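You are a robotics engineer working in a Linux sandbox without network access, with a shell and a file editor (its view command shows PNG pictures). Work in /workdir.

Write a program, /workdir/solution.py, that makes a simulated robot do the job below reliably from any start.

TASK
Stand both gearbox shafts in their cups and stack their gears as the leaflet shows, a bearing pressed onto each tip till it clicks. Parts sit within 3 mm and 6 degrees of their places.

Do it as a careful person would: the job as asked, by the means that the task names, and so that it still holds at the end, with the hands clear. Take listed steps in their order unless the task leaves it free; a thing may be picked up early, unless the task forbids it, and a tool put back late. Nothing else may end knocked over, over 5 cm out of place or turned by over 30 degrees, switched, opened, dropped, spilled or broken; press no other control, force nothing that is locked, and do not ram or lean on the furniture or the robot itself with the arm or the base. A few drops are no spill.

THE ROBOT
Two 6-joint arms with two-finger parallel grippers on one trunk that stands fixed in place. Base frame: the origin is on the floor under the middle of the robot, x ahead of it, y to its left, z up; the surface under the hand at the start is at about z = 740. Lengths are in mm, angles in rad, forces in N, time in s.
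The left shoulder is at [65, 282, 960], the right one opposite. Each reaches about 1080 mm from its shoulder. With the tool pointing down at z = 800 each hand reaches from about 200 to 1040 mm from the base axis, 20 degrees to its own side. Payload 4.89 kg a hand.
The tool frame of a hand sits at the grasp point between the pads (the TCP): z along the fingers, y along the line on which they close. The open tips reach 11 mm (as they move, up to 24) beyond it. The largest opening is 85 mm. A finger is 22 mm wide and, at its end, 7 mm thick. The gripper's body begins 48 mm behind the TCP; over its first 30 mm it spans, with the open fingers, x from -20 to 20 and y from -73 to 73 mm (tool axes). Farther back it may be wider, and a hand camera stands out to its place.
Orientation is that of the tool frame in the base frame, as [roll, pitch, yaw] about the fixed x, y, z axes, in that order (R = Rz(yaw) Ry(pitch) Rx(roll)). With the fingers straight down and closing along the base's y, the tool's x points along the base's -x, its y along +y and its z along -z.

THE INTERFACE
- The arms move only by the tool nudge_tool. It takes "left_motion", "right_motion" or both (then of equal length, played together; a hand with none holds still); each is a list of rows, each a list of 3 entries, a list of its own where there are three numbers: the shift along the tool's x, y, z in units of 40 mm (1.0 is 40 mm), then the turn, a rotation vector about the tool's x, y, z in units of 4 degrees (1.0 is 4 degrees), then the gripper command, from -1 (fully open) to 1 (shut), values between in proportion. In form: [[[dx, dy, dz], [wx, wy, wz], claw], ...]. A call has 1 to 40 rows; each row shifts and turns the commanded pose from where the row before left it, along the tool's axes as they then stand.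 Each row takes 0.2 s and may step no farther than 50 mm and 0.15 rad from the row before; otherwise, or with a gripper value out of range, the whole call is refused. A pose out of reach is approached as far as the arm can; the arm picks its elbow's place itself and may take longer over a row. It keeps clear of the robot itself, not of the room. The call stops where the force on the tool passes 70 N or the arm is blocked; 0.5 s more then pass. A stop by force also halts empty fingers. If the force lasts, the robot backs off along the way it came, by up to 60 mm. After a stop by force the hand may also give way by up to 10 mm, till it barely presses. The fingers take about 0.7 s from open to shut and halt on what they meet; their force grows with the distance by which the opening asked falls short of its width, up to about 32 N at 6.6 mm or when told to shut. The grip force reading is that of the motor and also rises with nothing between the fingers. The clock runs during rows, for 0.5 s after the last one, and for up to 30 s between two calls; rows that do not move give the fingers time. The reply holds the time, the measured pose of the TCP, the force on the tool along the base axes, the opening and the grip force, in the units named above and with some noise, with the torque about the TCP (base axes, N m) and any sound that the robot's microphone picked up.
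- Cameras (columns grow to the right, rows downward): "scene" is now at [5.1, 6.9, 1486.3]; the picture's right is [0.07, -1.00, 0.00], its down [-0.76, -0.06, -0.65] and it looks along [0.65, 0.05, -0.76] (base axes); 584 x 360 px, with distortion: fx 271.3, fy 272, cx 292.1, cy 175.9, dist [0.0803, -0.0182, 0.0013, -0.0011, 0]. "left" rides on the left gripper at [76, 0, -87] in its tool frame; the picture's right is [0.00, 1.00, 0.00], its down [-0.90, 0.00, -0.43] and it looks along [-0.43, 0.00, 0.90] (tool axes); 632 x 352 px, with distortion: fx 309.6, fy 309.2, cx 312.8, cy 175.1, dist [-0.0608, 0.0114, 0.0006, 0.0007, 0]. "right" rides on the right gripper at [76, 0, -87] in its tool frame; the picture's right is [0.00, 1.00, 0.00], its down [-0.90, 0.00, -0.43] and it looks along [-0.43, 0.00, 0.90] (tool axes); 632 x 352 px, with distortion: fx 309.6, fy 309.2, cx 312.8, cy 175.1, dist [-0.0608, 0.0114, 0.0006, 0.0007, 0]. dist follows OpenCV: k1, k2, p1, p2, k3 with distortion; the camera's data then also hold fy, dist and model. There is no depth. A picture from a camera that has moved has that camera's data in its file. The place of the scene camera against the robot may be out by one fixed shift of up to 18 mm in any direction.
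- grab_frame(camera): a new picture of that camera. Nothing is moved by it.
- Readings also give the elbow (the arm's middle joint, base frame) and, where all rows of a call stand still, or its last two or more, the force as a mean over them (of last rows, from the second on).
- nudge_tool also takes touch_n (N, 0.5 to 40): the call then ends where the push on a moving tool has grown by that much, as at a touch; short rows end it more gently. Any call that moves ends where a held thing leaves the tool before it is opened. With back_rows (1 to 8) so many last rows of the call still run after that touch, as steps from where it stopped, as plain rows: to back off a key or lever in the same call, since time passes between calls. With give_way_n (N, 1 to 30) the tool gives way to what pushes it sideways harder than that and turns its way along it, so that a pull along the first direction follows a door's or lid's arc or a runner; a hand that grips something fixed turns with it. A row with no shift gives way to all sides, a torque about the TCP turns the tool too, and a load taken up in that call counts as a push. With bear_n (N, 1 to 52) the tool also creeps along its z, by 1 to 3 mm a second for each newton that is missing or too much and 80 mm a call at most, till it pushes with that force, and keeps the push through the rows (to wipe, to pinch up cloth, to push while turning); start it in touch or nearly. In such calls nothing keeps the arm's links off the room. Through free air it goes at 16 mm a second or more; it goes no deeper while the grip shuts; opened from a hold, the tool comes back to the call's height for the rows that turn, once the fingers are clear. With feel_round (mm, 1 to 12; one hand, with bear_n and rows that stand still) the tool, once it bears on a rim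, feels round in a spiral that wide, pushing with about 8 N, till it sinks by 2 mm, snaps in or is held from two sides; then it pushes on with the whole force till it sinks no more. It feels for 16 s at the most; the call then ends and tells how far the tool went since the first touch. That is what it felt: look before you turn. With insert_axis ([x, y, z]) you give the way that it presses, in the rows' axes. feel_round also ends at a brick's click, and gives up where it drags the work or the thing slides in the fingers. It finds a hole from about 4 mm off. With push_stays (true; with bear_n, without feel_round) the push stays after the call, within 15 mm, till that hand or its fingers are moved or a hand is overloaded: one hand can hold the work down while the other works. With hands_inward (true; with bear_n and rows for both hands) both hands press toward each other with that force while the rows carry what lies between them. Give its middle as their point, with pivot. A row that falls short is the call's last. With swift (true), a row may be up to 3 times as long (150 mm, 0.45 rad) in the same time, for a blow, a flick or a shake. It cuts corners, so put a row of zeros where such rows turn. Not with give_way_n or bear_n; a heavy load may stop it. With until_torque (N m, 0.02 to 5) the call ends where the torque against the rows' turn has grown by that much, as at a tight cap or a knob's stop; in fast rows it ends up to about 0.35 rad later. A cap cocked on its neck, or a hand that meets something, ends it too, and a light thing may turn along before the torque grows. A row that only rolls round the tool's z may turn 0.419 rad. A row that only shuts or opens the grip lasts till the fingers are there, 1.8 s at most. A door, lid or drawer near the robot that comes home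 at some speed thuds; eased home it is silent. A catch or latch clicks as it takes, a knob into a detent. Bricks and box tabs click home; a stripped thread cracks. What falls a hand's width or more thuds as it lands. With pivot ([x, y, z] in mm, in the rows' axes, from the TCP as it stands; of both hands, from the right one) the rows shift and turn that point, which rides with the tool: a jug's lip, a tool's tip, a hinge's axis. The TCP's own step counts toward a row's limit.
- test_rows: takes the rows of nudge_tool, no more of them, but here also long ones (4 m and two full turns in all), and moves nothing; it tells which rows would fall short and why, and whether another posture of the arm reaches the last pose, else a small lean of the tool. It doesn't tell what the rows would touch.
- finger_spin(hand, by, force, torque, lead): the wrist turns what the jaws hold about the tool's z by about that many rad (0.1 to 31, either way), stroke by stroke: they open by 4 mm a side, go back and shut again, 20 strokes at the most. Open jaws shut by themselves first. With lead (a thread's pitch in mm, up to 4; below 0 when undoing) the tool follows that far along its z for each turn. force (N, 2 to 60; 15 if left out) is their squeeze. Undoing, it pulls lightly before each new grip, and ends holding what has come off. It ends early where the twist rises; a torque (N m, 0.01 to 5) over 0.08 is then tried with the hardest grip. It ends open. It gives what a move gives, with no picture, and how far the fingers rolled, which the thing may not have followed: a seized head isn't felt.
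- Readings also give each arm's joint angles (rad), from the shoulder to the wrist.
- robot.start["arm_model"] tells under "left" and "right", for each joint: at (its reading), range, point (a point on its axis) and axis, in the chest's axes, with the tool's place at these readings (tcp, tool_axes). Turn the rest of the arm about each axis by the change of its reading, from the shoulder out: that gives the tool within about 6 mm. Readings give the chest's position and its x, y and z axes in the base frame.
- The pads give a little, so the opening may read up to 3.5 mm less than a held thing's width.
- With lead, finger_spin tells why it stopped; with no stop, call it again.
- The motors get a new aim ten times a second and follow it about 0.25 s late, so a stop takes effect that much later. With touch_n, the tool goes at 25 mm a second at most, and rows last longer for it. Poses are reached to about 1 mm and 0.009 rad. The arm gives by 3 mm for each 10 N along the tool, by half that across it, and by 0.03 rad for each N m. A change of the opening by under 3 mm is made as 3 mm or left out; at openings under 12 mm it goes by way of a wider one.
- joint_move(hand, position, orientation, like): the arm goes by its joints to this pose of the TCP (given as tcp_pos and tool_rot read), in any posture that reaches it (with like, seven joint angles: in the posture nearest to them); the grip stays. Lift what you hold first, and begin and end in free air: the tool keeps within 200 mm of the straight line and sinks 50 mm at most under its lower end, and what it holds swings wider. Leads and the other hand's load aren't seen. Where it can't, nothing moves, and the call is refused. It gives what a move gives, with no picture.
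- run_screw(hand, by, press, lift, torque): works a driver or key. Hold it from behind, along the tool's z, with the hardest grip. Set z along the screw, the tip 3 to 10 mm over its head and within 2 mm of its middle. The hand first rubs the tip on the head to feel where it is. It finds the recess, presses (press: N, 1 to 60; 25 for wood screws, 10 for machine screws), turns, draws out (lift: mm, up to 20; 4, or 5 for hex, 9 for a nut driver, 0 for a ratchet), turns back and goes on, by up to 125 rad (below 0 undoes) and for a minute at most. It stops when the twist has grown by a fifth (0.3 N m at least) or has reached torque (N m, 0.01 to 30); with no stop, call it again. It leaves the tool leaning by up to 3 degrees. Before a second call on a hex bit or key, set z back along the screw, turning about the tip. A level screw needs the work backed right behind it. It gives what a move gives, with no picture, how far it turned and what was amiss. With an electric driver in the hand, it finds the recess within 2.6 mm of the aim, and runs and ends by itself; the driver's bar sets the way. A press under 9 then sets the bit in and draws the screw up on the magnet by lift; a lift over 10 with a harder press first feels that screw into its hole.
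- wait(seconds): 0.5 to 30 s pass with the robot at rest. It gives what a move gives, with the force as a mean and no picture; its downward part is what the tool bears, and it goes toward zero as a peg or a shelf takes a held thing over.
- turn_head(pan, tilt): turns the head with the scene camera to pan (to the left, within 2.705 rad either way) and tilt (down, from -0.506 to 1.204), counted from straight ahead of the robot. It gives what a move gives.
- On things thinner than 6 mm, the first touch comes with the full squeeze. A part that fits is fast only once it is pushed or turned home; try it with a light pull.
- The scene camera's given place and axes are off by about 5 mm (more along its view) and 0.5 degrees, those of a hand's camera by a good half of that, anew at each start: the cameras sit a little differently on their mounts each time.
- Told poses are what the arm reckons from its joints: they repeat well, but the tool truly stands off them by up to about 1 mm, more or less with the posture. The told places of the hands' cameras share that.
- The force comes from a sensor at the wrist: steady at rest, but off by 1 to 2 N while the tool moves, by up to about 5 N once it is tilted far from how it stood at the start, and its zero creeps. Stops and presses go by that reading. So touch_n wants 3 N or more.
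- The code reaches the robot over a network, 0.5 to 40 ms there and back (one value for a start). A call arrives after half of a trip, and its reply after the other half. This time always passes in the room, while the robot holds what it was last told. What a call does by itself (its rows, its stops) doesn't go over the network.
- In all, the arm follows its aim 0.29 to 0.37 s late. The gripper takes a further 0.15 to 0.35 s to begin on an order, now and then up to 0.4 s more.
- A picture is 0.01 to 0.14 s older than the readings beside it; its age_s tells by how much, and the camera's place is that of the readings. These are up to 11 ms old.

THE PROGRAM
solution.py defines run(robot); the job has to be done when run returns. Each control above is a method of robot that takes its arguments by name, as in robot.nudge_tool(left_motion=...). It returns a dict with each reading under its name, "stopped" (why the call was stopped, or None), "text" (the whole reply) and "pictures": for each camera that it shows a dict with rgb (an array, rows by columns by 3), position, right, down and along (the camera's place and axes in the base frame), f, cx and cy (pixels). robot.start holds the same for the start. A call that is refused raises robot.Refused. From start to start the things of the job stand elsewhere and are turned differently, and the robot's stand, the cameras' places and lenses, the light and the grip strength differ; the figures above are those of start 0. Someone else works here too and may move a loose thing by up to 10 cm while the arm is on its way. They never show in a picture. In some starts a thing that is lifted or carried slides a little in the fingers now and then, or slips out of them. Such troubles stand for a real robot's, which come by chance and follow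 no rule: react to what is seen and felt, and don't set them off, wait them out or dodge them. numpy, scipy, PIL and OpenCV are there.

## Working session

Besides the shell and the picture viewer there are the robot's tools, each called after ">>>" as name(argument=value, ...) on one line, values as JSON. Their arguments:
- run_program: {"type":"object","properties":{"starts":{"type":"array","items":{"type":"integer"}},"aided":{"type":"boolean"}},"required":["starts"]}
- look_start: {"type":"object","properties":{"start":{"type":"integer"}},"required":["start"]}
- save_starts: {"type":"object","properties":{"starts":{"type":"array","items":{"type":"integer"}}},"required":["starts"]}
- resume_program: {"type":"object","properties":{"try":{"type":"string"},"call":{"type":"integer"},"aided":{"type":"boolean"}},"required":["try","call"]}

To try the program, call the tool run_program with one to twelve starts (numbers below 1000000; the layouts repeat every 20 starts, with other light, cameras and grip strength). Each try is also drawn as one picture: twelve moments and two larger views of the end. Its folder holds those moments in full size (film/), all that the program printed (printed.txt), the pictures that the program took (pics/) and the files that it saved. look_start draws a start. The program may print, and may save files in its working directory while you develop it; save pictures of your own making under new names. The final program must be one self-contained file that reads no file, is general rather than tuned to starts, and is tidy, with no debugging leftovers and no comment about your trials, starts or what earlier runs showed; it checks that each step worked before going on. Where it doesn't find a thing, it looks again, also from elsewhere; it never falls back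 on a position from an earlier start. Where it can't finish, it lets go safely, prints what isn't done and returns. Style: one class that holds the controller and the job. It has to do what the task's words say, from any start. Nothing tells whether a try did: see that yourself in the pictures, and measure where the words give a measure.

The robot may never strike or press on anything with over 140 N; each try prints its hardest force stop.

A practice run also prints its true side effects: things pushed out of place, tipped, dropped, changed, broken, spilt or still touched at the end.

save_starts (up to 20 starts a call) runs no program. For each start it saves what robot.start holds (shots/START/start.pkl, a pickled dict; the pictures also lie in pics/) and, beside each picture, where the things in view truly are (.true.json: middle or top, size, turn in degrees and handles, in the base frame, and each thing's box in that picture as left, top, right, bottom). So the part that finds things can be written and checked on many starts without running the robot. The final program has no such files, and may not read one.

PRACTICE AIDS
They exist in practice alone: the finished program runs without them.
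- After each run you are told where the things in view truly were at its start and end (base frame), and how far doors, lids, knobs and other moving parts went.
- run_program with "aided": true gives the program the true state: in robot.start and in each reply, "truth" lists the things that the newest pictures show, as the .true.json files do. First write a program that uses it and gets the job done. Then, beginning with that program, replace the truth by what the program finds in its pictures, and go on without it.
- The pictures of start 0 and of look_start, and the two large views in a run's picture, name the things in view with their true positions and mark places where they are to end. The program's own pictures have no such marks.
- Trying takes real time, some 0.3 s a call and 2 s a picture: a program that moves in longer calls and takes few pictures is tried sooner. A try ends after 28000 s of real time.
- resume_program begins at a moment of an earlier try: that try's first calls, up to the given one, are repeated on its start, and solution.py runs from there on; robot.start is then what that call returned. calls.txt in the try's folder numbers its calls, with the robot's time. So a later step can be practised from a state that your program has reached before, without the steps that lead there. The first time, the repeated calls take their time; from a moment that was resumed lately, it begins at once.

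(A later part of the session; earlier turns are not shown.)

>>> run_program(starts=[2,3,4,6,8,12,13,16,5,7,9,18], aided=true)

```text
start 2: the program ran to its end; ended at 1107 s after 697 calls; force stops 0; side effects: none; picture: runs/020_start2/film.png
truly, at the start (base frame, mm): pinion shaft middle [764.0, 62.0, 762.0], turned 160.0 degrees; flanged shaft middle [766.0, -102.0, 763.0], turned 147.0 degrees; thrust washer middle [545.0, 120.0, 764.0], turned -90.0 degrees; drilled gear middle [639.0, 131.0, 755.0], turned -167.0 degrees; thrust washer middle [545.0, 180.0, 764.0], turned -90.0 degrees; necked gear middle [637.0, 230.0, 759.0], turned -52.0 degrees; shaft collar middle [509.0, 331.0, 753.0], turned 42.0 degrees; small gear middle [634.0, 291.0, 755.0], turned 59.0 degrees; thrust washer middle [545.0, 240.0, 764.0], turned -90.0 degrees; gear bush middle [430.0, 7.0, 746.0], turned -48.0 degrees; large drilled gear middle [657.0, -193.0, 755.0], turned -151.0 degrees; thrust washer middle [545.0, -160.0, 764.0], turned -90.0 degrees; necked gear middle [696.0, -278.0, 759.0], turned 177.0 degrees; shaft collar middle [429.0, -222.0, 744.0], turned 91.0 degrees; plain gear middle [771.0, -270.0, 755.0], turned 178.0 degrees; large plain gear middle [707.0, -351.0, 755.0], turned 8.0 degrees
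truly, at the end (base frame, mm): pinion shaft middle [635.0, 35.0, 822.0], turned 179.0 degrees; flanged shaft middle [635.0, -75.0, 822.0], turned -1.0 degrees; thrust washer middle [636.0, 35.0, 863.0], turned -91.0 degrees; drilled gear middle [636.0, 35.0, 814.0], turned -169.0 degrees; necked gear middle [635.0, 35.0, 832.0], turned -57.0 degrees; shaft collar middle [635.0, 35.0, 846.0], turned 9.0 degrees; small gear middle [636.0, 35.0, 856.0], turned 59.0 degrees; large drilled gear middle [636.0, -75.0, 802.0], turned -151.0 degrees; thrust washer middle [635.0, -75.0, 863.0], turned -90.0 degrees; necked gear middle [636.0, -75.0, 820.0], turned 177.0 degrees; plain gear middle [635.0, -75.0, 844.0], turned 177.0 degrees; large plain gear middle [635.0, -75.0, 856.0], turned -4.0 degrees; shaft bearing middle [635.0, 35.0, 870.0], turned 158.0 degrees; shaft bearing middle [635.0, -75.0, 870.0], turned 142.0 degrees; yellow cloth middle [604.0, -677.0, 760.0], its own corners [[672.0, -580.0, 741.0], [600.0, -641.0, 741.0], [466.0, -679.0, 741.0], [706.0, -753.0, 741.0]], 32% lying open
Both shafts are built and both bearings have clicked.
cpu 76 rss 208

start 3: the program ran to its end; ended at 965 s after 585 calls; force stops 0; side effects: none; picture: runs/020_start3/film.png
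truly, at the start (base frame, mm): pinion shaft middle [864.0, 162.0, 762.0], turned 160.0 degrees; flanged shaft middle [866.0, -2.0, 763.0], turned 147.0 degrees; thrust washer middle [645.0, 220.0, 764.0], turned -90.0 degrees; drilled gear middle [720.0, 240.0, 755.0], turned -90.0 degrees; thrust washer middle [645.0, 280.0, 764.0], turned -90.0 degrees; necked gear middle [720.0, 320.0, 759.0], turned -90.0 degrees; shaft collar middle [674.0, 440.0, 753.0], turned -101.0 degrees; small gear middle [720.0, 395.0, 755.0], turned -90.0 degrees; thrust washer middle [645.0, 340.0, 764.0], turned -90.0 degrees; gear bush middle [614.0, -125.0, 755.0], turned -129.0 degrees; large drilled gear middle [720.0, -90.0, 755.0], turned -90.0 degrees; thrust washer middle [645.0, -60.0, 764.0], turned -90.0 degrees; necked gear middle [750.0, -166.0, 759.0], turned -117.0 degrees; shaft collar middle [499.0, -170.0, 744.0], turned -19.0 degrees; plain gear middle [720.0, -250.0, 755.0], turned -90.0 degrees; large plain gear middle [836.0, -152.0, 755.0], turned 70.0 degrees
truly, at the end (base frame, mm): pinion shaft middle [735.0, 135.0, 822.0], turned 177.0 degrees; flanged shaft middle [735.0, 25.0, 822.0], turned 1.0 degrees; thrust washer middle [735.0, 135.0, 863.0], turned -91.0 degrees; drilled gear middle [735.0, 135.0, 814.0], turned -90.0 degrees; necked gear middle [735.0, 135.0, 832.0], turned -67.0 degrees; shaft collar middle [735.0, 135.0, 846.0], turned 170.0 degrees; small gear middle [735.0, 135.0, 856.0], turned -61.0 degrees; large drilled gear middle [736.0, 25.0, 802.0], turned -88.0 degrees; necked gear middle [735.0, 25.0, 820.0], turned -116.0 degrees; plain gear middle [735.0, 25.0, 844.0], turned -119.0 degrees; large plain gear middle [735.0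, 25.0, 856.0], turned 56.0 degrees; thrust washer middle [735.0, 25.0, 863.0], turned -90.0 degrees; shaft bearing middle [735.0, 135.0, 870.0], turned -45.0 degrees; shaft bearing middle [735.0, 25.0, 870.0], turned -105.0 degrees; yellow cloth middle [704.0, -578.0, 760.0], its own corners [[771.0, -480.0, 741.0], [699.0, -541.0, 741.0], [566.0, -579.0, 741.0], [806.0, -653.0, 741.0]], 32% lying open
Both shafts are built and both bearings have clicked.
cpu 75 rss 208

start 4: the program ran to its end; ended at 1129 s after 723 calls; force stops 0; side effects: none; picture: runs/020_start4/film.png
truly, at the start (base frame, mm): pinion shaft middle [764.0, 62.0, 762.0], turned 160.0 degrees; flanged shaft middle [766.0, -102.0, 763.0], turned 147.0 degrees; thrust washer middle [545.0, 120.0, 764.0], turned -90.0 degrees; drilled gear middle [597.0, 133.0, 755.0], turned 162.0 degrees; thrust washer middle [545.0, 180.0, 764.0], turned -90.0 degrees; necked gear middle [620.0, 220.0, 759.0], turned -90.0 degrees; shaft collar middle [451.0, 133.0, 744.0], turned -58.0 degrees; small gear middle [620.0, 295.0, 755.0], turned -90.0 degrees; thrust washer middle [545.0, 240.0, 764.0], turned -90.0 degrees; gear bush middle [519.0, -163.0, 755.0], turned 162.0 degrees; large drilled gear middle [620.0, -190.0, 755.0], turned -90.0 degrees; thrust washer middle [545.0, -160.0, 764.0], turned -90.0 degrees; necked gear middle [701.0, -172.0, 759.0], turned -98.0 degrees; shaft collar middle [535.0, 16.0, 753.0], turned 45.0 degrees; plain gear middle [624.0, -369.0, 755.0], turned 176.0 degrees; large plain gear middle [783.0, -212.0, 755.0], turned 62.0 degrees
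truly, at the end (base frame, mm): pinion shaft middle [635.0, 35.0, 822.0], turned 178.0 degrees; flanged shaft middle [635.0, -75.0, 822.0], turned 4.0 degrees; drilled gear middle [635.0, 35.0, 814.0], turned 158.0 degrees; necked gear middle [635.0, 35.0, 832.0], turned -63.0 degrees; shaft collar middle [635.0, 35.0, 846.0], turned -58.0 degrees; small gear middle [635.0, 35.0, 856.0], turned -58.0 degrees; thrust washer middle [635.0, 35.0, 863.0], turned -89.0 degrees; large drilled gear middle [635.0, -75.0, 802.0], turned -89.0 degrees; thrust washer middle [636.0, -75.0, 863.0], turned -91.0 degrees; necked gear middle [636.0, -75.0, 820.0], turned -117.0 degrees; plain gear middle [636.0, -75.0, 844.0], turned 125.0 degrees; large plain gear middle [636.0, -75.0, 856.0], turned 61.0 degrees; shaft bearing middle [635.0, 35.0, 870.0], turned -21.0 degrees; shaft bearing middle [635.0, -75.0, 870.0], turned 83.0 degrees; yellow cloth middle [604.0, -678.0, 760.0], its own corners [[671.0, -580.0, 741.0], [599.0, -641.0, 741.0], [466.0, -679.0, 741.0], [706.0, -753.0, 741.0]], 32% lying open
Both shafts are built and both bearings have clicked.
cpu 54 rss 207

start 6: the program ran to its end; ended at 1259 s after 764 calls; force stops 0; side effects: none; picture: runs/020_start6/film.png
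truly, at the start (base frame, mm): pinion shaft middle [714.0, -38.0, 762.0], turned 160.0 degrees; flanged shaft middle [716.0, -202.0, 763.0], turned 147.0 degrees; thrust washer middle [495.0, 20.0, 764.0], turned -90.0 degrees; drilled gear middle [449.0, 0.0, 753.0], turned 152.0 degrees; thrust washer middle [495.0, 80.0, 764.0], turned -90.0 degrees; necked gear middle [577.0, 44.0, 759.0], turned -149.0 degrees; shaft collar middle [413.0, 77.0, 744.0], turned 16.0 degrees; small gear middle [592.0, 194.0, 755.0], turned 146.0 degrees; thrust washer middle [495.0, 140.0, 764.0], turned -90.0 degrees; gear bush middle [378.0, -280.0, 746.0], turned -89.0 degrees; large drilled gear middle [578.0, -337.0, 755.0], turned 164.0 degrees; thrust washer middle [495.0, -260.0, 764.0], turned -90.0 degrees; necked gear middle [720.0, -466.0, 759.0], turned 124.0 degrees; shaft collar middle [381.0, -188.0, 744.0], turned 112.0 degrees; plain gear middle [730.0, -351.0, 755.0], turned -121.0 degrees; large plain gear middle [655.0, -350.0, 755.0], turned -90.0 degrees
truly, at the end (base frame, mm): pinion shaft middle [585.0, -65.0, 822.0], turned 179.0 degrees; flanged shaft middle [585.0, -175.0, 822.0], turned 0.0 degrees; drilled gear middle [586.0, -65.0, 814.0], turned 154.0 degrees; necked gear middle [585.0, -65.0, 832.0], turned -121.0 degrees; shaft collar middle [585.0, -65.0, 846.0], turned 16.0 degrees; small gear middle [585.0, -65.0, 856.0], turned -179.0 degrees; thrust washer middle [585.0, -65.0, 863.0], turned -90.0 degrees; large drilled gear middle [586.0, -175.0, 802.0], turned 115.0 degrees; thrust washer middle [585.0, -175.0, 863.0], turned -89.0 degrees; necked gear middle [586.0, -175.0, 820.0], turned 58.0 degrees; plain gear middle [585.0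, -175.0, 844.0], turned -122.0 degrees; large plain gear middle [585.0, -175.0, 856.0], turned -122.0 degrees; shaft bearing middle [585.0, -175.0, 870.0], turned -167.0 degrees; shaft bearing middle [585.0, -65.0, 870.0], turned -117.0 degrees; yellow cloth middle [554.0, -777.0, 760.0], its own corners [[622.0, -680.0, 741.0], [550.0, -741.0, 741.0], [416.0, -779.0, 741.0], [656.0, -853.0, 741.0]], 32% lying open
Both shafts are built and both bearings have clicked.
cpu 77 rss 207

start 8: the program ran to its end; ended at 1129 s after 686 calls; force stops 0; side effects: none; picture: runs/020_start8/film.png
truly, at the start (base frame, mm): pinion shaft middle [764.0, 112.0, 762.0], turned 159.0 degrees; flanged shaft middle [766.0, -52.0, 763.0], turned 147.0 degrees; thrust washer middle [545.0, 170.0, 764.0], turned -90.0 degrees; drilled gear middle [578.0, 169.0, 755.0], turned -167.0 degrees; thrust washer middle [545.0, 230.0, 764.0], turned -90.0 degrees; necked gear middle [620.0, 270.0, 759.0], turned -90.0 degrees; shaft collar middle [587.0, 457.0, 744.0], turned 151.0 degrees; small gear middle [620.0, 345.0, 755.0], turned -90.0 degrees; thrust washer middle [545.0, 290.0, 764.0], turned -90.0 degrees; gear bush middle [493.0, -352.0, 746.0], turned 76.0 degrees; large drilled gear middle [782.0, -200.0, 755.0], turned 178.0 degrees; thrust washer middle [545.0, -110.0, 764.0], turned -90.0 degrees; necked gear middle [620.0, -182.0, 759.0], turned -111.0 degrees; shaft collar middle [539.0, 43.0, 753.0], turned -7.0 degrees; plain gear middle [620.0, -300.0, 755.0], turned -90.0 degrees; large plain gear middle [784.0, -284.0, 755.0], turned 171.0 degrees
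truly, at the end (base frame, mm): pinion shaft middle [635.0, 85.0, 822.0], turned 178.0 degrees; flanged shaft middle [635.0, -25.0, 822.0], turned 1.0 degrees; drilled gear middle [635.0, 85.0, 814.0], turned -139.0 degrees; necked gear middle [635.0, 85.0, 832.0], turned -63.0 degrees; shaft collar middle [635.0, 85.0, 846.0], turned 152.0 degrees; small gear middle [635.0, 86.0, 856.0], turned -122.0 degrees; thrust washer middle [635.0, 85.0, 863.0], turned -92.0 degrees; large drilled gear middle [635.0, -26.0, 802.0], turned 173.0 degrees; thrust washer middle [635.0, -25.0, 863.0], turned -89.0 degrees; necked gear middle [635.0, -25.0, 820.0], turned -121.0 degrees; plain gear middle [635.0, -25.0, 844.0], turned -57.0 degrees; large plain gear middle [635.0, -25.0, 856.0], turned -176.0 degrees; shaft bearing middle [635.0, 85.0, 870.0], turned -116.0 degrees; shaft bearing middle [635.0, -25.0, 870.0], turned 36.0 degrees; yellow cloth middle [604.0, -628.0, 760.0], its own corners [[671.0, -530.0, 741.0], [599.0, -591.0, 741.0], [466.0, -629.0, 741.0], [706.0, -703.0, 741.0]], 32% lying open
Both shafts are built and both bearings have clicked.
cpu 56 rss 208

start 12: the program ran to its end; ended at 971 s after 593 calls; force stops 0; side effects: none; picture: runs/020_start12/film.png
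truly, at the start (base frame, mm): pinion shaft middle [714.0, -38.0, 762.0], turned 160.0 degrees; flanged shaft middle [716.0, -202.0, 763.0], turned 147.0 degrees; thrust washer middle [495.0, 20.0, 764.0], turned -90.0 degrees; drilled gear middle [467.0, -13.0, 755.0], turned 86.0 degrees; thrust washer middle [495.0, 80.0, 764.0], turned -90.0 degrees; necked gear middle [581.0, 57.0, 759.0], turned 79.0 degrees; shaft collar middle [384.0, 171.0, 744.0], turned -4.0 degrees; small gear middle [570.0, 195.0, 755.0], turned -90.0 degrees; thrust washer middle [495.0, 140.0, 764.0], turned -90.0 degrees; gear bush middle [558.0, -339.0, 755.0], turned 34.0 degrees; large drilled gear middle [638.0, -275.0, 755.0], turned -91.0 degrees; thrust washer middle [495.0, -260.0, 764.0], turned -90.0 degrees; necked gear middle [625.0, -386.0, 759.0], turned 169.0 degrees; shaft collar middle [448.0, -417.0, 750.0], turned -51.0 degrees; plain gear middle [570.0, -450.0, 755.0], turned -90.0 degrees; large plain gear middle [721.0, -426.0, 755.0], turned 61.0 degrees
truly, at the end (base frame, mm): pinion shaft middle [585.0, -65.0, 822.0], turned 178.0 degrees; flanged shaft middle [585.0, -175.0, 822.0], turned -2.0 degrees; drilled gear middle [585.0, -65.0, 814.0], turned 85.0 degrees; necked gear middle [585.0, -65.0, 832.0], turned 60.0 degrees; shaft collar middle [585.0, -65.0, 846.0], turned -6.0 degrees; small gear middle [585.0, -65.0, 856.0], turned -59.0 degrees; thrust washer middle [585.0, -65.0, 863.0], turned -91.0 degrees; large drilled gear middle [584.0, -175.0, 802.0], turned -91.0 degrees; thrust washer middle [585.0, -175.0, 863.0], turned -91.0 degrees; necked gear middle [585.0, -175.0, 820.0], turned 177.0 degrees; plain gear middle [585.0, -175.0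, 844.0], turned -59.0 degrees; large plain gear middle [585.0, -175.0, 856.0], turned 61.0 degrees; shaft bearing middle [585.0, -65.0, 870.0], turned -143.0 degrees; shaft bearing middle [585.0, -175.0, 870.0], turned 142.0 degrees; yellow cloth middle [554.0, -778.0, 760.0], its own corners [[621.0, -680.0, 741.0], [549.0, -741.0, 741.0], [416.0, -779.0, 741.0], [656.0, -853.0, 741.0]], 32% lying open
Both shafts are built and both bearings have clicked.
cpu 66 rss 208

start 13: the program ran to its end; ended at 1054 s after 631 calls; force stops 0; side effects: none; picture: runs/020_start13/film.png
truly, at the start (base frame, mm): pinion shaft middle [714.0, 162.0, 762.0], turned 160.0 degrees; flanged shaft middle [716.0, -2.0, 763.0], turned 147.0 degrees; thrust washer middle [495.0, 220.0, 764.0], turned -90.0 degrees; drilled gear middle [476.0, 178.0, 755.0], turned 20.0 degrees; thrust washer middle [495.0, 280.0, 764.0], turned -90.0 degrees; necked gear middle [570.0, 320.0, 759.0], turned -90.0 degrees; shaft collar middle [376.0, 342.0, 744.0], turned 166.0 degrees; small gear middle [574.0, 378.0, 755.0], turned -109.0 degrees; thrust washer middle [495.0, 340.0, 764.0], turned -90.0 degrees; gear bush middle [475.0, -84.0, 755.0], turned 98.0 degrees; large drilled gear middle [572.0, -102.0, 755.0], turned -102.0 degrees; thrust washer middle [495.0, -60.0, 764.0], turned -90.0 degrees; necked gear middle [570.0, -175.0, 759.0], turned -90.0 degrees; shaft collar middle [416.0, -136.0, 744.0], turned -67.0 degrees; plain gear middle [728.0, -158.0, 755.0], turned -22.0 degrees; large plain gear middle [655.0, -150.0, 755.0], turned -90.0 degrees
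truly, at the end (base frame, mm): pinion shaft middle [585.0, 135.0, 822.0], turned 179.0 degrees; flanged shaft middle [585.0, 25.0, 822.0], turned 1.0 degrees; drilled gear middle [585.0, 135.0, 814.0], turned 4.0 degrees; thrust washer middle [585.0, 135.0, 863.0], turned -90.0 degrees; necked gear middle [585.0, 135.0, 832.0], turned -63.0 degrees; shaft collar middle [585.0, 135.0, 846.0], turned 167.0 degrees; small gear middle [585.0, 135.0, 856.0], turned -121.0 degrees; large drilled gear middle [586.0, 25.0, 802.0], turned -86.0 degrees; thrust washer middle [585.0, 25.0, 863.0], turned -91.0 degrees; necked gear middle [585.0, 25.0, 820.0], turned -117.0 degrees; plain gear middle [585.0, 25.0, 844.0], turned -2.0 degrees; large plain gear middle [585.0, 25.0, 856.0], turned -55.0 degrees; shaft bearing middle [585.0, 135.0, 870.0], turned 171.0 degrees; shaft bearing middle [585.0, 25.0, 870.0], turned 111.0 degrees; yellow cloth middle [554.0, -578.0, 760.0], its own corners [[621.0, -480.0, 741.0], [549.0, -541.0, 741.0], [416.0, -579.0, 741.0], [656.0, -653.0, 741.0]], 32% lying open
Both shafts are built and both bearings have clicked.
cpu 53 rss 208

start 16: the program ran to its end; ended at 1075 s after 645 calls; force stops 0; side effects: none; picture: runs/020_start16/film.png
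truly, at the start (base frame, mm): pinion shaft middle [764.0, -38.0, 762.0], turned 160.0 degrees; flanged shaft middle [766.0, -202.0, 763.0], turned 147.0 degrees; thrust washer middle [545.0, 20.0, 764.0], turned -90.0 degrees; drilled gear middle [620.0, 40.0, 755.0], turned -90.0 degrees; thrust washer middle [545.0, 80.0, 764.0], turned -90.0 degrees; necked gear middle [620.0, 120.0, 759.0], turned -90.0 degrees; shaft collar middle [501.0, 73.0, 751.0], turned 13.0 degrees; small gear middle [620.0, 195.0, 755.0], turned -90.0 degrees; thrust washer middle [545.0, 140.0, 764.0], turned -90.0 degrees; gear bush middle [519.0, -210.0, 755.0], turned -50.0 degrees; large drilled gear middle [623.0, -369.0, 755.0], turned 39.0 degrees; thrust washer middle [545.0, -260.0, 764.0], turned -90.0 degrees; necked gear middle [784.0, -419.0, 759.0], turned -48.0 degrees; shaft collar middle [534.0, -346.0, 753.0], turned 12.0 degrees; plain gear middle [701.0, -271.0, 755.0], turned -25.0 degrees; large plain gear middle [705.0, -350.0, 755.0], turned -90.0 degrees
truly, at the end (base frame, mm): pinion shaft middle [635.0, -65.0, 822.0], turned 178.0 degrees; flanged shaft middle [635.0, -175.0, 822.0], turned 0.0 degrees; drilled gear middle [635.0, -65.0, 814.0], turned -91.0 degrees; necked gear middle [635.0, -65.0, 832.0], turned -62.0 degrees; shaft collar middle [636.0, -65.0, 846.0], turned -21.0 degrees; small gear middle [635.0, -65.0, 856.0], turned -58.0 degrees; thrust washer middle [635.0, -66.0, 863.0], turned -90.0 degrees; large drilled gear middle [635.0, -175.0, 802.0], turned 36.0 degrees; thrust washer middle [635.0, -175.0, 863.0], turned -90.0 degrees; necked gear middle [635.0, -175.0, 820.0], turned -61.0 degrees; plain gear middle [635.0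, -175.0, 844.0], turned -63.0 degrees; large plain gear middle [635.0, -175.0, 856.0], turned -57.0 degrees; shaft bearing middle [635.0, -65.0, 870.0], turned -7.0 degrees; shaft bearing middle [635.0, -175.0, 870.0], turned 78.0 degrees; yellow cloth middle [604.0, -778.0, 760.0], its own corners [[671.0, -680.0, 741.0], [599.0, -741.0, 741.0], [466.0, -779.0, 741.0], [706.0, -853.0, 741.0]], 32% lying open
Both shafts are built and both bearings have clicked.
cpu 69 rss 208

start 5: the program ran to its end; ended at 1397 s after 869 calls; force stops 0; side effects: gear was dropped, not set down; gear main was dropped, not set down; gear was dropped, not set down; gear was dropped, not set down; picture: runs/020_start5/film.png
truly, at the start (base frame, mm): pinion shaft middle [764.0, 62.0, 762.0], turned 160.0 degrees; flanged shaft middle [766.0, -102.0, 763.0], turned 147.0 degrees; thrust washer middle [545.0, 120.0, 764.0], turned -90.0 degrees; drilled gear middle [620.0, 140.0, 755.0], turned -90.0 degrees; thrust washer middle [545.0, 180.0, 764.0], turned -90.0 degrees; necked gear middle [620.0, 220.0, 759.0], turned -90.0 degrees; shaft collar middle [442.0, 72.0, 744.0], turned -99.0 degrees; small gear middle [646.0, 291.0, 755.0], turned -90.0 degrees; thrust washer middle [545.0, 240.0, 764.0], turned -90.0 degrees; gear bush middle [391.0, -73.0, 746.0], turned 26.0 degrees; large drilled gear middle [620.0, -190.0, 755.0], turned -90.0 degrees; thrust washer middle [545.0, -160.0, 764.0], turned -90.0 degrees; necked gear middle [620.0, -275.0, 759.0], turned -90.0 degrees; shaft collar middle [467.0, -42.0, 744.0], turned -30.0 degrees; plain gear middle [643.0, -351.0, 755.0], turned -19.0 degrees; large plain gear middle [690.0, -238.0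, 755.0], turned 2.0 degrees
truly, at the end (base frame, mm): pinion shaft middle [635.0, 35.0, 822.0], turned 122.0 degrees; flanged shaft middle [635.0, -75.0, 822.0], turned -32.0 degrees; thrust washer middle [636.0, 35.0, 863.0], turned -90.0 degrees; drilled gear middle [635.0, 35.0, 814.0], turned -153.0 degrees; necked gear middle [635.0, 35.0, 832.0], turned -59.0 degrees; shaft collar middle [636.0, 35.0, 846.0], turned -99.0 degrees; small gear middle [635.0, 35.0, 856.0], turned -57.0 degrees; large drilled gear middle [636.0, -74.0, 802.0], turned -166.0 degrees; thrust washer middle [635.0, -75.0, 863.0], turned -23.0 degrees; necked gear middle [635.0, -75.0, 820.0], turned -91.0 degrees; plain gear middle [635.0, -75.0, 844.0], turned -35.0 degrees; large plain gear middle [635.0, -75.0, 856.0], turned 25.0 degrees; shaft bearing middle [635.0, 35.0, 870.0], turned 64.0 degrees; shaft bearing middle [635.0, -75.0, 870.0], turned 140.0 degrees; yellow cloth middle [604.0, -678.0, 760.0], its own corners [[671.0, -580.0, 741.0], [599.0, -641.0, 741.0], [466.0, -679.0, 741.0], [706.0, -753.0, 741.0]], 32% lying open
Both shafts are built and both bearings have clicked.
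cpu 72 rss 211

start 7: the program ran to its end; ended at 1519 s after 919 calls; force stops 0; side effects: none; picture: runs/020_start7/film.png
truly, at the start (base frame, mm): pinion shaft middle [714.0, 62.0, 762.0], turned 160.0 degrees; flanged shaft middle [716.0, -102.0, 763.0], turned 147.0 degrees; thrust washer middle [495.0, 120.0, 764.0], turned -90.0 degrees; drilled gear middle [567.0, 124.0, 755.0], turned -75.0 degrees; thrust washer middle [495.0, 180.0, 764.0], turned -90.0 degrees; necked gear middle [591.0, 244.0, 759.0], turned 60.0 degrees; shaft collar middle [457.0, 405.0, 744.0], turned -17.0 degrees; small gear middle [594.0, 313.0, 755.0], turned -161.0 degrees; thrust washer middle [495.0, 240.0, 764.0], turned -90.0 degrees; gear bush middle [513.0, -302.0, 755.0], turned -23.0 degrees; large drilled gear middle [610.0, -177.0, 755.0], turned 51.0 degrees; thrust washer middle [495.0, -160.0, 764.0], turned -90.0 degrees; necked gear middle [611.0, -291.0, 759.0], turned 109.0 degrees; shaft collar middle [355.0, -333.0, 744.0], turned -177.0 degrees; plain gear middle [709.0, -334.0, 755.0], turned 85.0 degrees; large plain gear middle [726.0, -258.0, 755.0], turned 123.0 degrees
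truly, at the end (base frame, mm): pinion shaft middle [585.0, 35.0, 822.0], turned 28.0 degrees; flanged shaft middle [585.0, -75.0, 822.0], turned -41.0 degrees; drilled gear middle [585.0, 35.0, 814.0], turned -62.0 degrees; thrust washer middle [585.0, 35.0, 863.0], turned -20.0 degrees; necked gear middle [585.0, 35.0, 832.0], turned 86.0 degrees; shaft collar middle [585.0, 35.0, 846.0], turned -20.0 degrees; small gear middle [585.0, 35.0, 856.0], turned -149.0 degrees; large drilled gear middle [586.0, -75.0, 802.0], turned 55.0 degrees; thrust washer middle [585.0, -75.0, 863.0], turned -87.0 degrees; necked gear middle [585.0, -75.0, 820.0], turned 77.0 degrees; plain gear middle [586.0, -75.0, 844.0], turned 81.0 degrees; large plain gear middle [585.0, -75.0, 856.0], turned 141.0 degrees; shaft bearing middle [585.0, 35.0, 870.0], turned 21.0 degrees; shaft bearing middle [585.0, -75.0, 870.0], turned 45.0 degrees; yellow cloth middle [554.0, -678.0, 760.0], its own corners [[621.0, -580.0, 741.0], [549.0, -641.0, 741.0], [416.0, -679.0, 741.0], [656.0, -753.0, 741.0]], 32% lying open
Both shafts are built and both bearings have clicked.
cpu 111 rss 210

start 9: the program ran to its end; ended at 1134 s after 665 calls; force stops 0; side effects: none; picture: runs/020_start9/film.png
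truly, at the start (base frame, mm): pinion shaft middle [814.0, 162.0, 762.0], turned 160.0 degrees; flanged shaft middle [816.0, -2.0, 763.0], turned 147.0 degrees; thrust washer middle [595.0, 220.0, 764.0], turned -90.0 degrees; drilled gear middle [588.0, 181.0, 755.0], turned -79.0 degrees; thrust washer middle [595.0, 280.0, 764.0], turned -90.0 degrees; necked gear middle [704.0, 311.0, 759.0], turned -123.0 degrees; shaft collar middle [474.0, 284.0, 744.0], turned 49.0 degrees; small gear middle [671.0, 422.0, 755.0], turned -86.0 degrees; thrust washer middle [595.0, 340.0, 764.0], turned -90.0 degrees; gear bush middle [515.0, -51.0, 746.0], turned 150.0 degrees; large drilled gear middle [670.0, -90.0, 755.0], turned -90.0 degrees; thrust washer middle [595.0, -60.0, 764.0], turned -90.0 degrees; necked gear middle [671.0, -232.0, 759.0], turned 119.0 degrees; shaft collar middle [463.0, 64.0, 744.0], turned -123.0 degrees; plain gear middle [825.0, -109.0, 755.0], turned -112.0 degrees; large plain gear middle [753.0, -77.0, 755.0], turned 95.0 degrees
truly, at the end (base frame, mm): pinion shaft middle [685.0, 135.0, 822.0], turned -77.0 degrees; flanged shaft middle [685.0, 25.0, 822.0], turned -82.0 degrees; drilled gear middle [685.0, 135.0, 814.0], turned -115.0 degrees; thrust washer middle [638.0, 206.0, 750.0], turned -96.0 degrees; necked gear middle [685.0, 135.0, 832.0], turned -137.0 degrees; small gear middle [685.0, 135.0, 856.0], turned -81.0 degrees; gear bush middle [515.0, -51.0, 746.0], turned 150.0 degrees; large drilled gear middle [670.0, -90.0, 755.0], turned -90.0 degrees; thrust washer middle [595.0, -60.0, 764.0], turned -90.0 degrees; necked gear middle [671.0, -232.0, 759.0], turned 119.0 degrees; shaft collar middle [463.0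, 64.0, 744.0], turned -123.0 degrees; plain gear middle [825.0, -109.0, 755.0], turned -113.0 degrees; large plain gear middle [753.0, -77.0, 755.0], turned 95.0 degrees; thrust washer middle [595.0, -120.0, 764.0], turned -90.0 degrees; shaft bearing middle [808.0, 343.0, 754.0], turned -115.0 degrees; shaft bearing middle [788.0, -214.0, 754.0], turned -5.0 degrees
Stopped: the thrust washer could not be put in place.
Not done: thrust washer, bush, large drilled gear, thrust washer, steel necked gear, collar, plain gear, large plain gear, thrust washer, bearing, bearing.
cpu 106 rss 208

start 18: the program ran to its end; ended at 602 s after 348 calls; force stops 0; side effects: none; picture: runs/020_start18/film.png
truly, at the start (base frame, mm): pinion shaft middle [814.0, -38.0, 762.0], turned 160.0 degrees; flanged shaft middle [816.0, -201.0, 763.0], turned 147.0 degrees; thrust washer middle [595.0, 20.0, 764.0], turned -90.0 degrees; drilled gear middle [670.0, 40.0, 755.0], turned -90.0 degrees; thrust washer middle [595.0, 80.0, 764.0], turned -90.0 degrees; necked gear middle [702.0, 117.0, 759.0], turned 33.0 degrees; shaft collar middle [598.0, 116.0, 753.0], turned -163.0 degrees; small gear middle [690.0, 175.0, 755.0], turned 105.0 degrees; thrust washer middle [595.0, 140.0, 764.0], turned -90.0 degrees; gear bush middle [461.0, -395.0, 746.0], turned -141.0 degrees; large drilled gear middle [670.0, -290.0, 755.0], turned -90.0 degrees; thrust washer middle [595.0, -260.0, 764.0], turned -90.0 degrees; necked gear middle [757.0, -446.0, 759.0], turned -161.0 degrees; shaft collar middle [519.0, -237.0, 744.0], turned -167.0 degrees; plain gear middle [670.0, -450.0, 755.0], turned -90.0 degrees; large plain gear middle [678.0, -377.0, 755.0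], turned 170.0 degrees
truly, at the end (base frame, mm): pinion shaft middle [827.0, -13.0, 760.0], turned -119.0 degrees; flanged shaft middle [473.0, -201.0, 752.0], turned 169.0 degrees; thrust washer middle [595.0, 20.0, 764.0], turned -90.0 degrees; drilled gear middle [670.0, 40.0, 755.0], turned -90.0 degrees; thrust washer middle [595.0, 80.0, 764.0], turned -90.0 degrees; necked gear middle [702.0, 117.0, 759.0], turned 33.0 degrees; shaft collar middle [598.0, 116.0, 753.0], turned -163.0 degrees; small gear middle [690.0, 175.0, 755.0], turned 105.0 degrees; thrust washer middle [595.0, 140.0, 764.0], turned -90.0 degrees; gear bush middle [461.0, -395.0, 746.0], turned -141.0 degrees; large drilled gear middle [670.0, -290.0, 755.0], turned -90.0 degrees; thrust washer middle [595.0, -260.0, 764.0], turned -90.0 degrees; necked gear middle [757.0, -446.0, 759.0], turned -161.0 degrees; shaft collar middle [519.0, -237.0, 744.0], turned -167.0 degrees; plain gear middle [670.0, -450.0, 755.0], turned -90.0 degrees; large plain gear middle [678.0, -377.0, 755.0], turned 170.0 degrees
Stopped: the pinion shaft could not be put in place.
Not done: pinion shaft, flanged shaft, thrust washer, drilled gear, thrust washer, blue necked gear, collar, small gear, thrust washer, bush, large drilled gear, thrust washer, steel necked gear, collar, plain gear, large plain gear, thrust washer, bearing, bearing.
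cpu 64 rss 209
```

```bash
cd /workdir; ls; wc -l p1.py p2.py; ls runs | tail -15
```

```text
an.py
base.py
base2.py
cal1.py
dbg.py
dd.py
drops.py
ds.py
ds2.py
dump.py
e1.py
e10.py
e11.py
e2.py
e3.py
e4.py
e5.py
e6.py
e7.py
e8.py
e9.py
ed.py
final.py
fits0.pkl
fits1.pkl
mk.sh
mounts.pkl
o0.txt
o1.txt
p1.py
p1_old.py
p2.py
p2_old.py
pics
rp.py
runs
rv.py
scramble.py
shafts.pkl
shots
slips.py
solution.py
st.py
start0
t.py
t1.py
t10.py
t11.py
t12.py
t2.py
t3.py
t4.py
t5.py
t6.py
t7.py
t8.py
t9.py
tc.py
tcal.py
te.py
tn.py
u.py
v
vis.py
  716 p1.py
  584 p2.py
 1300 total
019_start33
019_start34
019_start38
020_start12
020_start13
020_start16
020_start18
020_start2
020_start3
020_start4
020_start5
020_start6
020_start7
020_start8
020_start9
```

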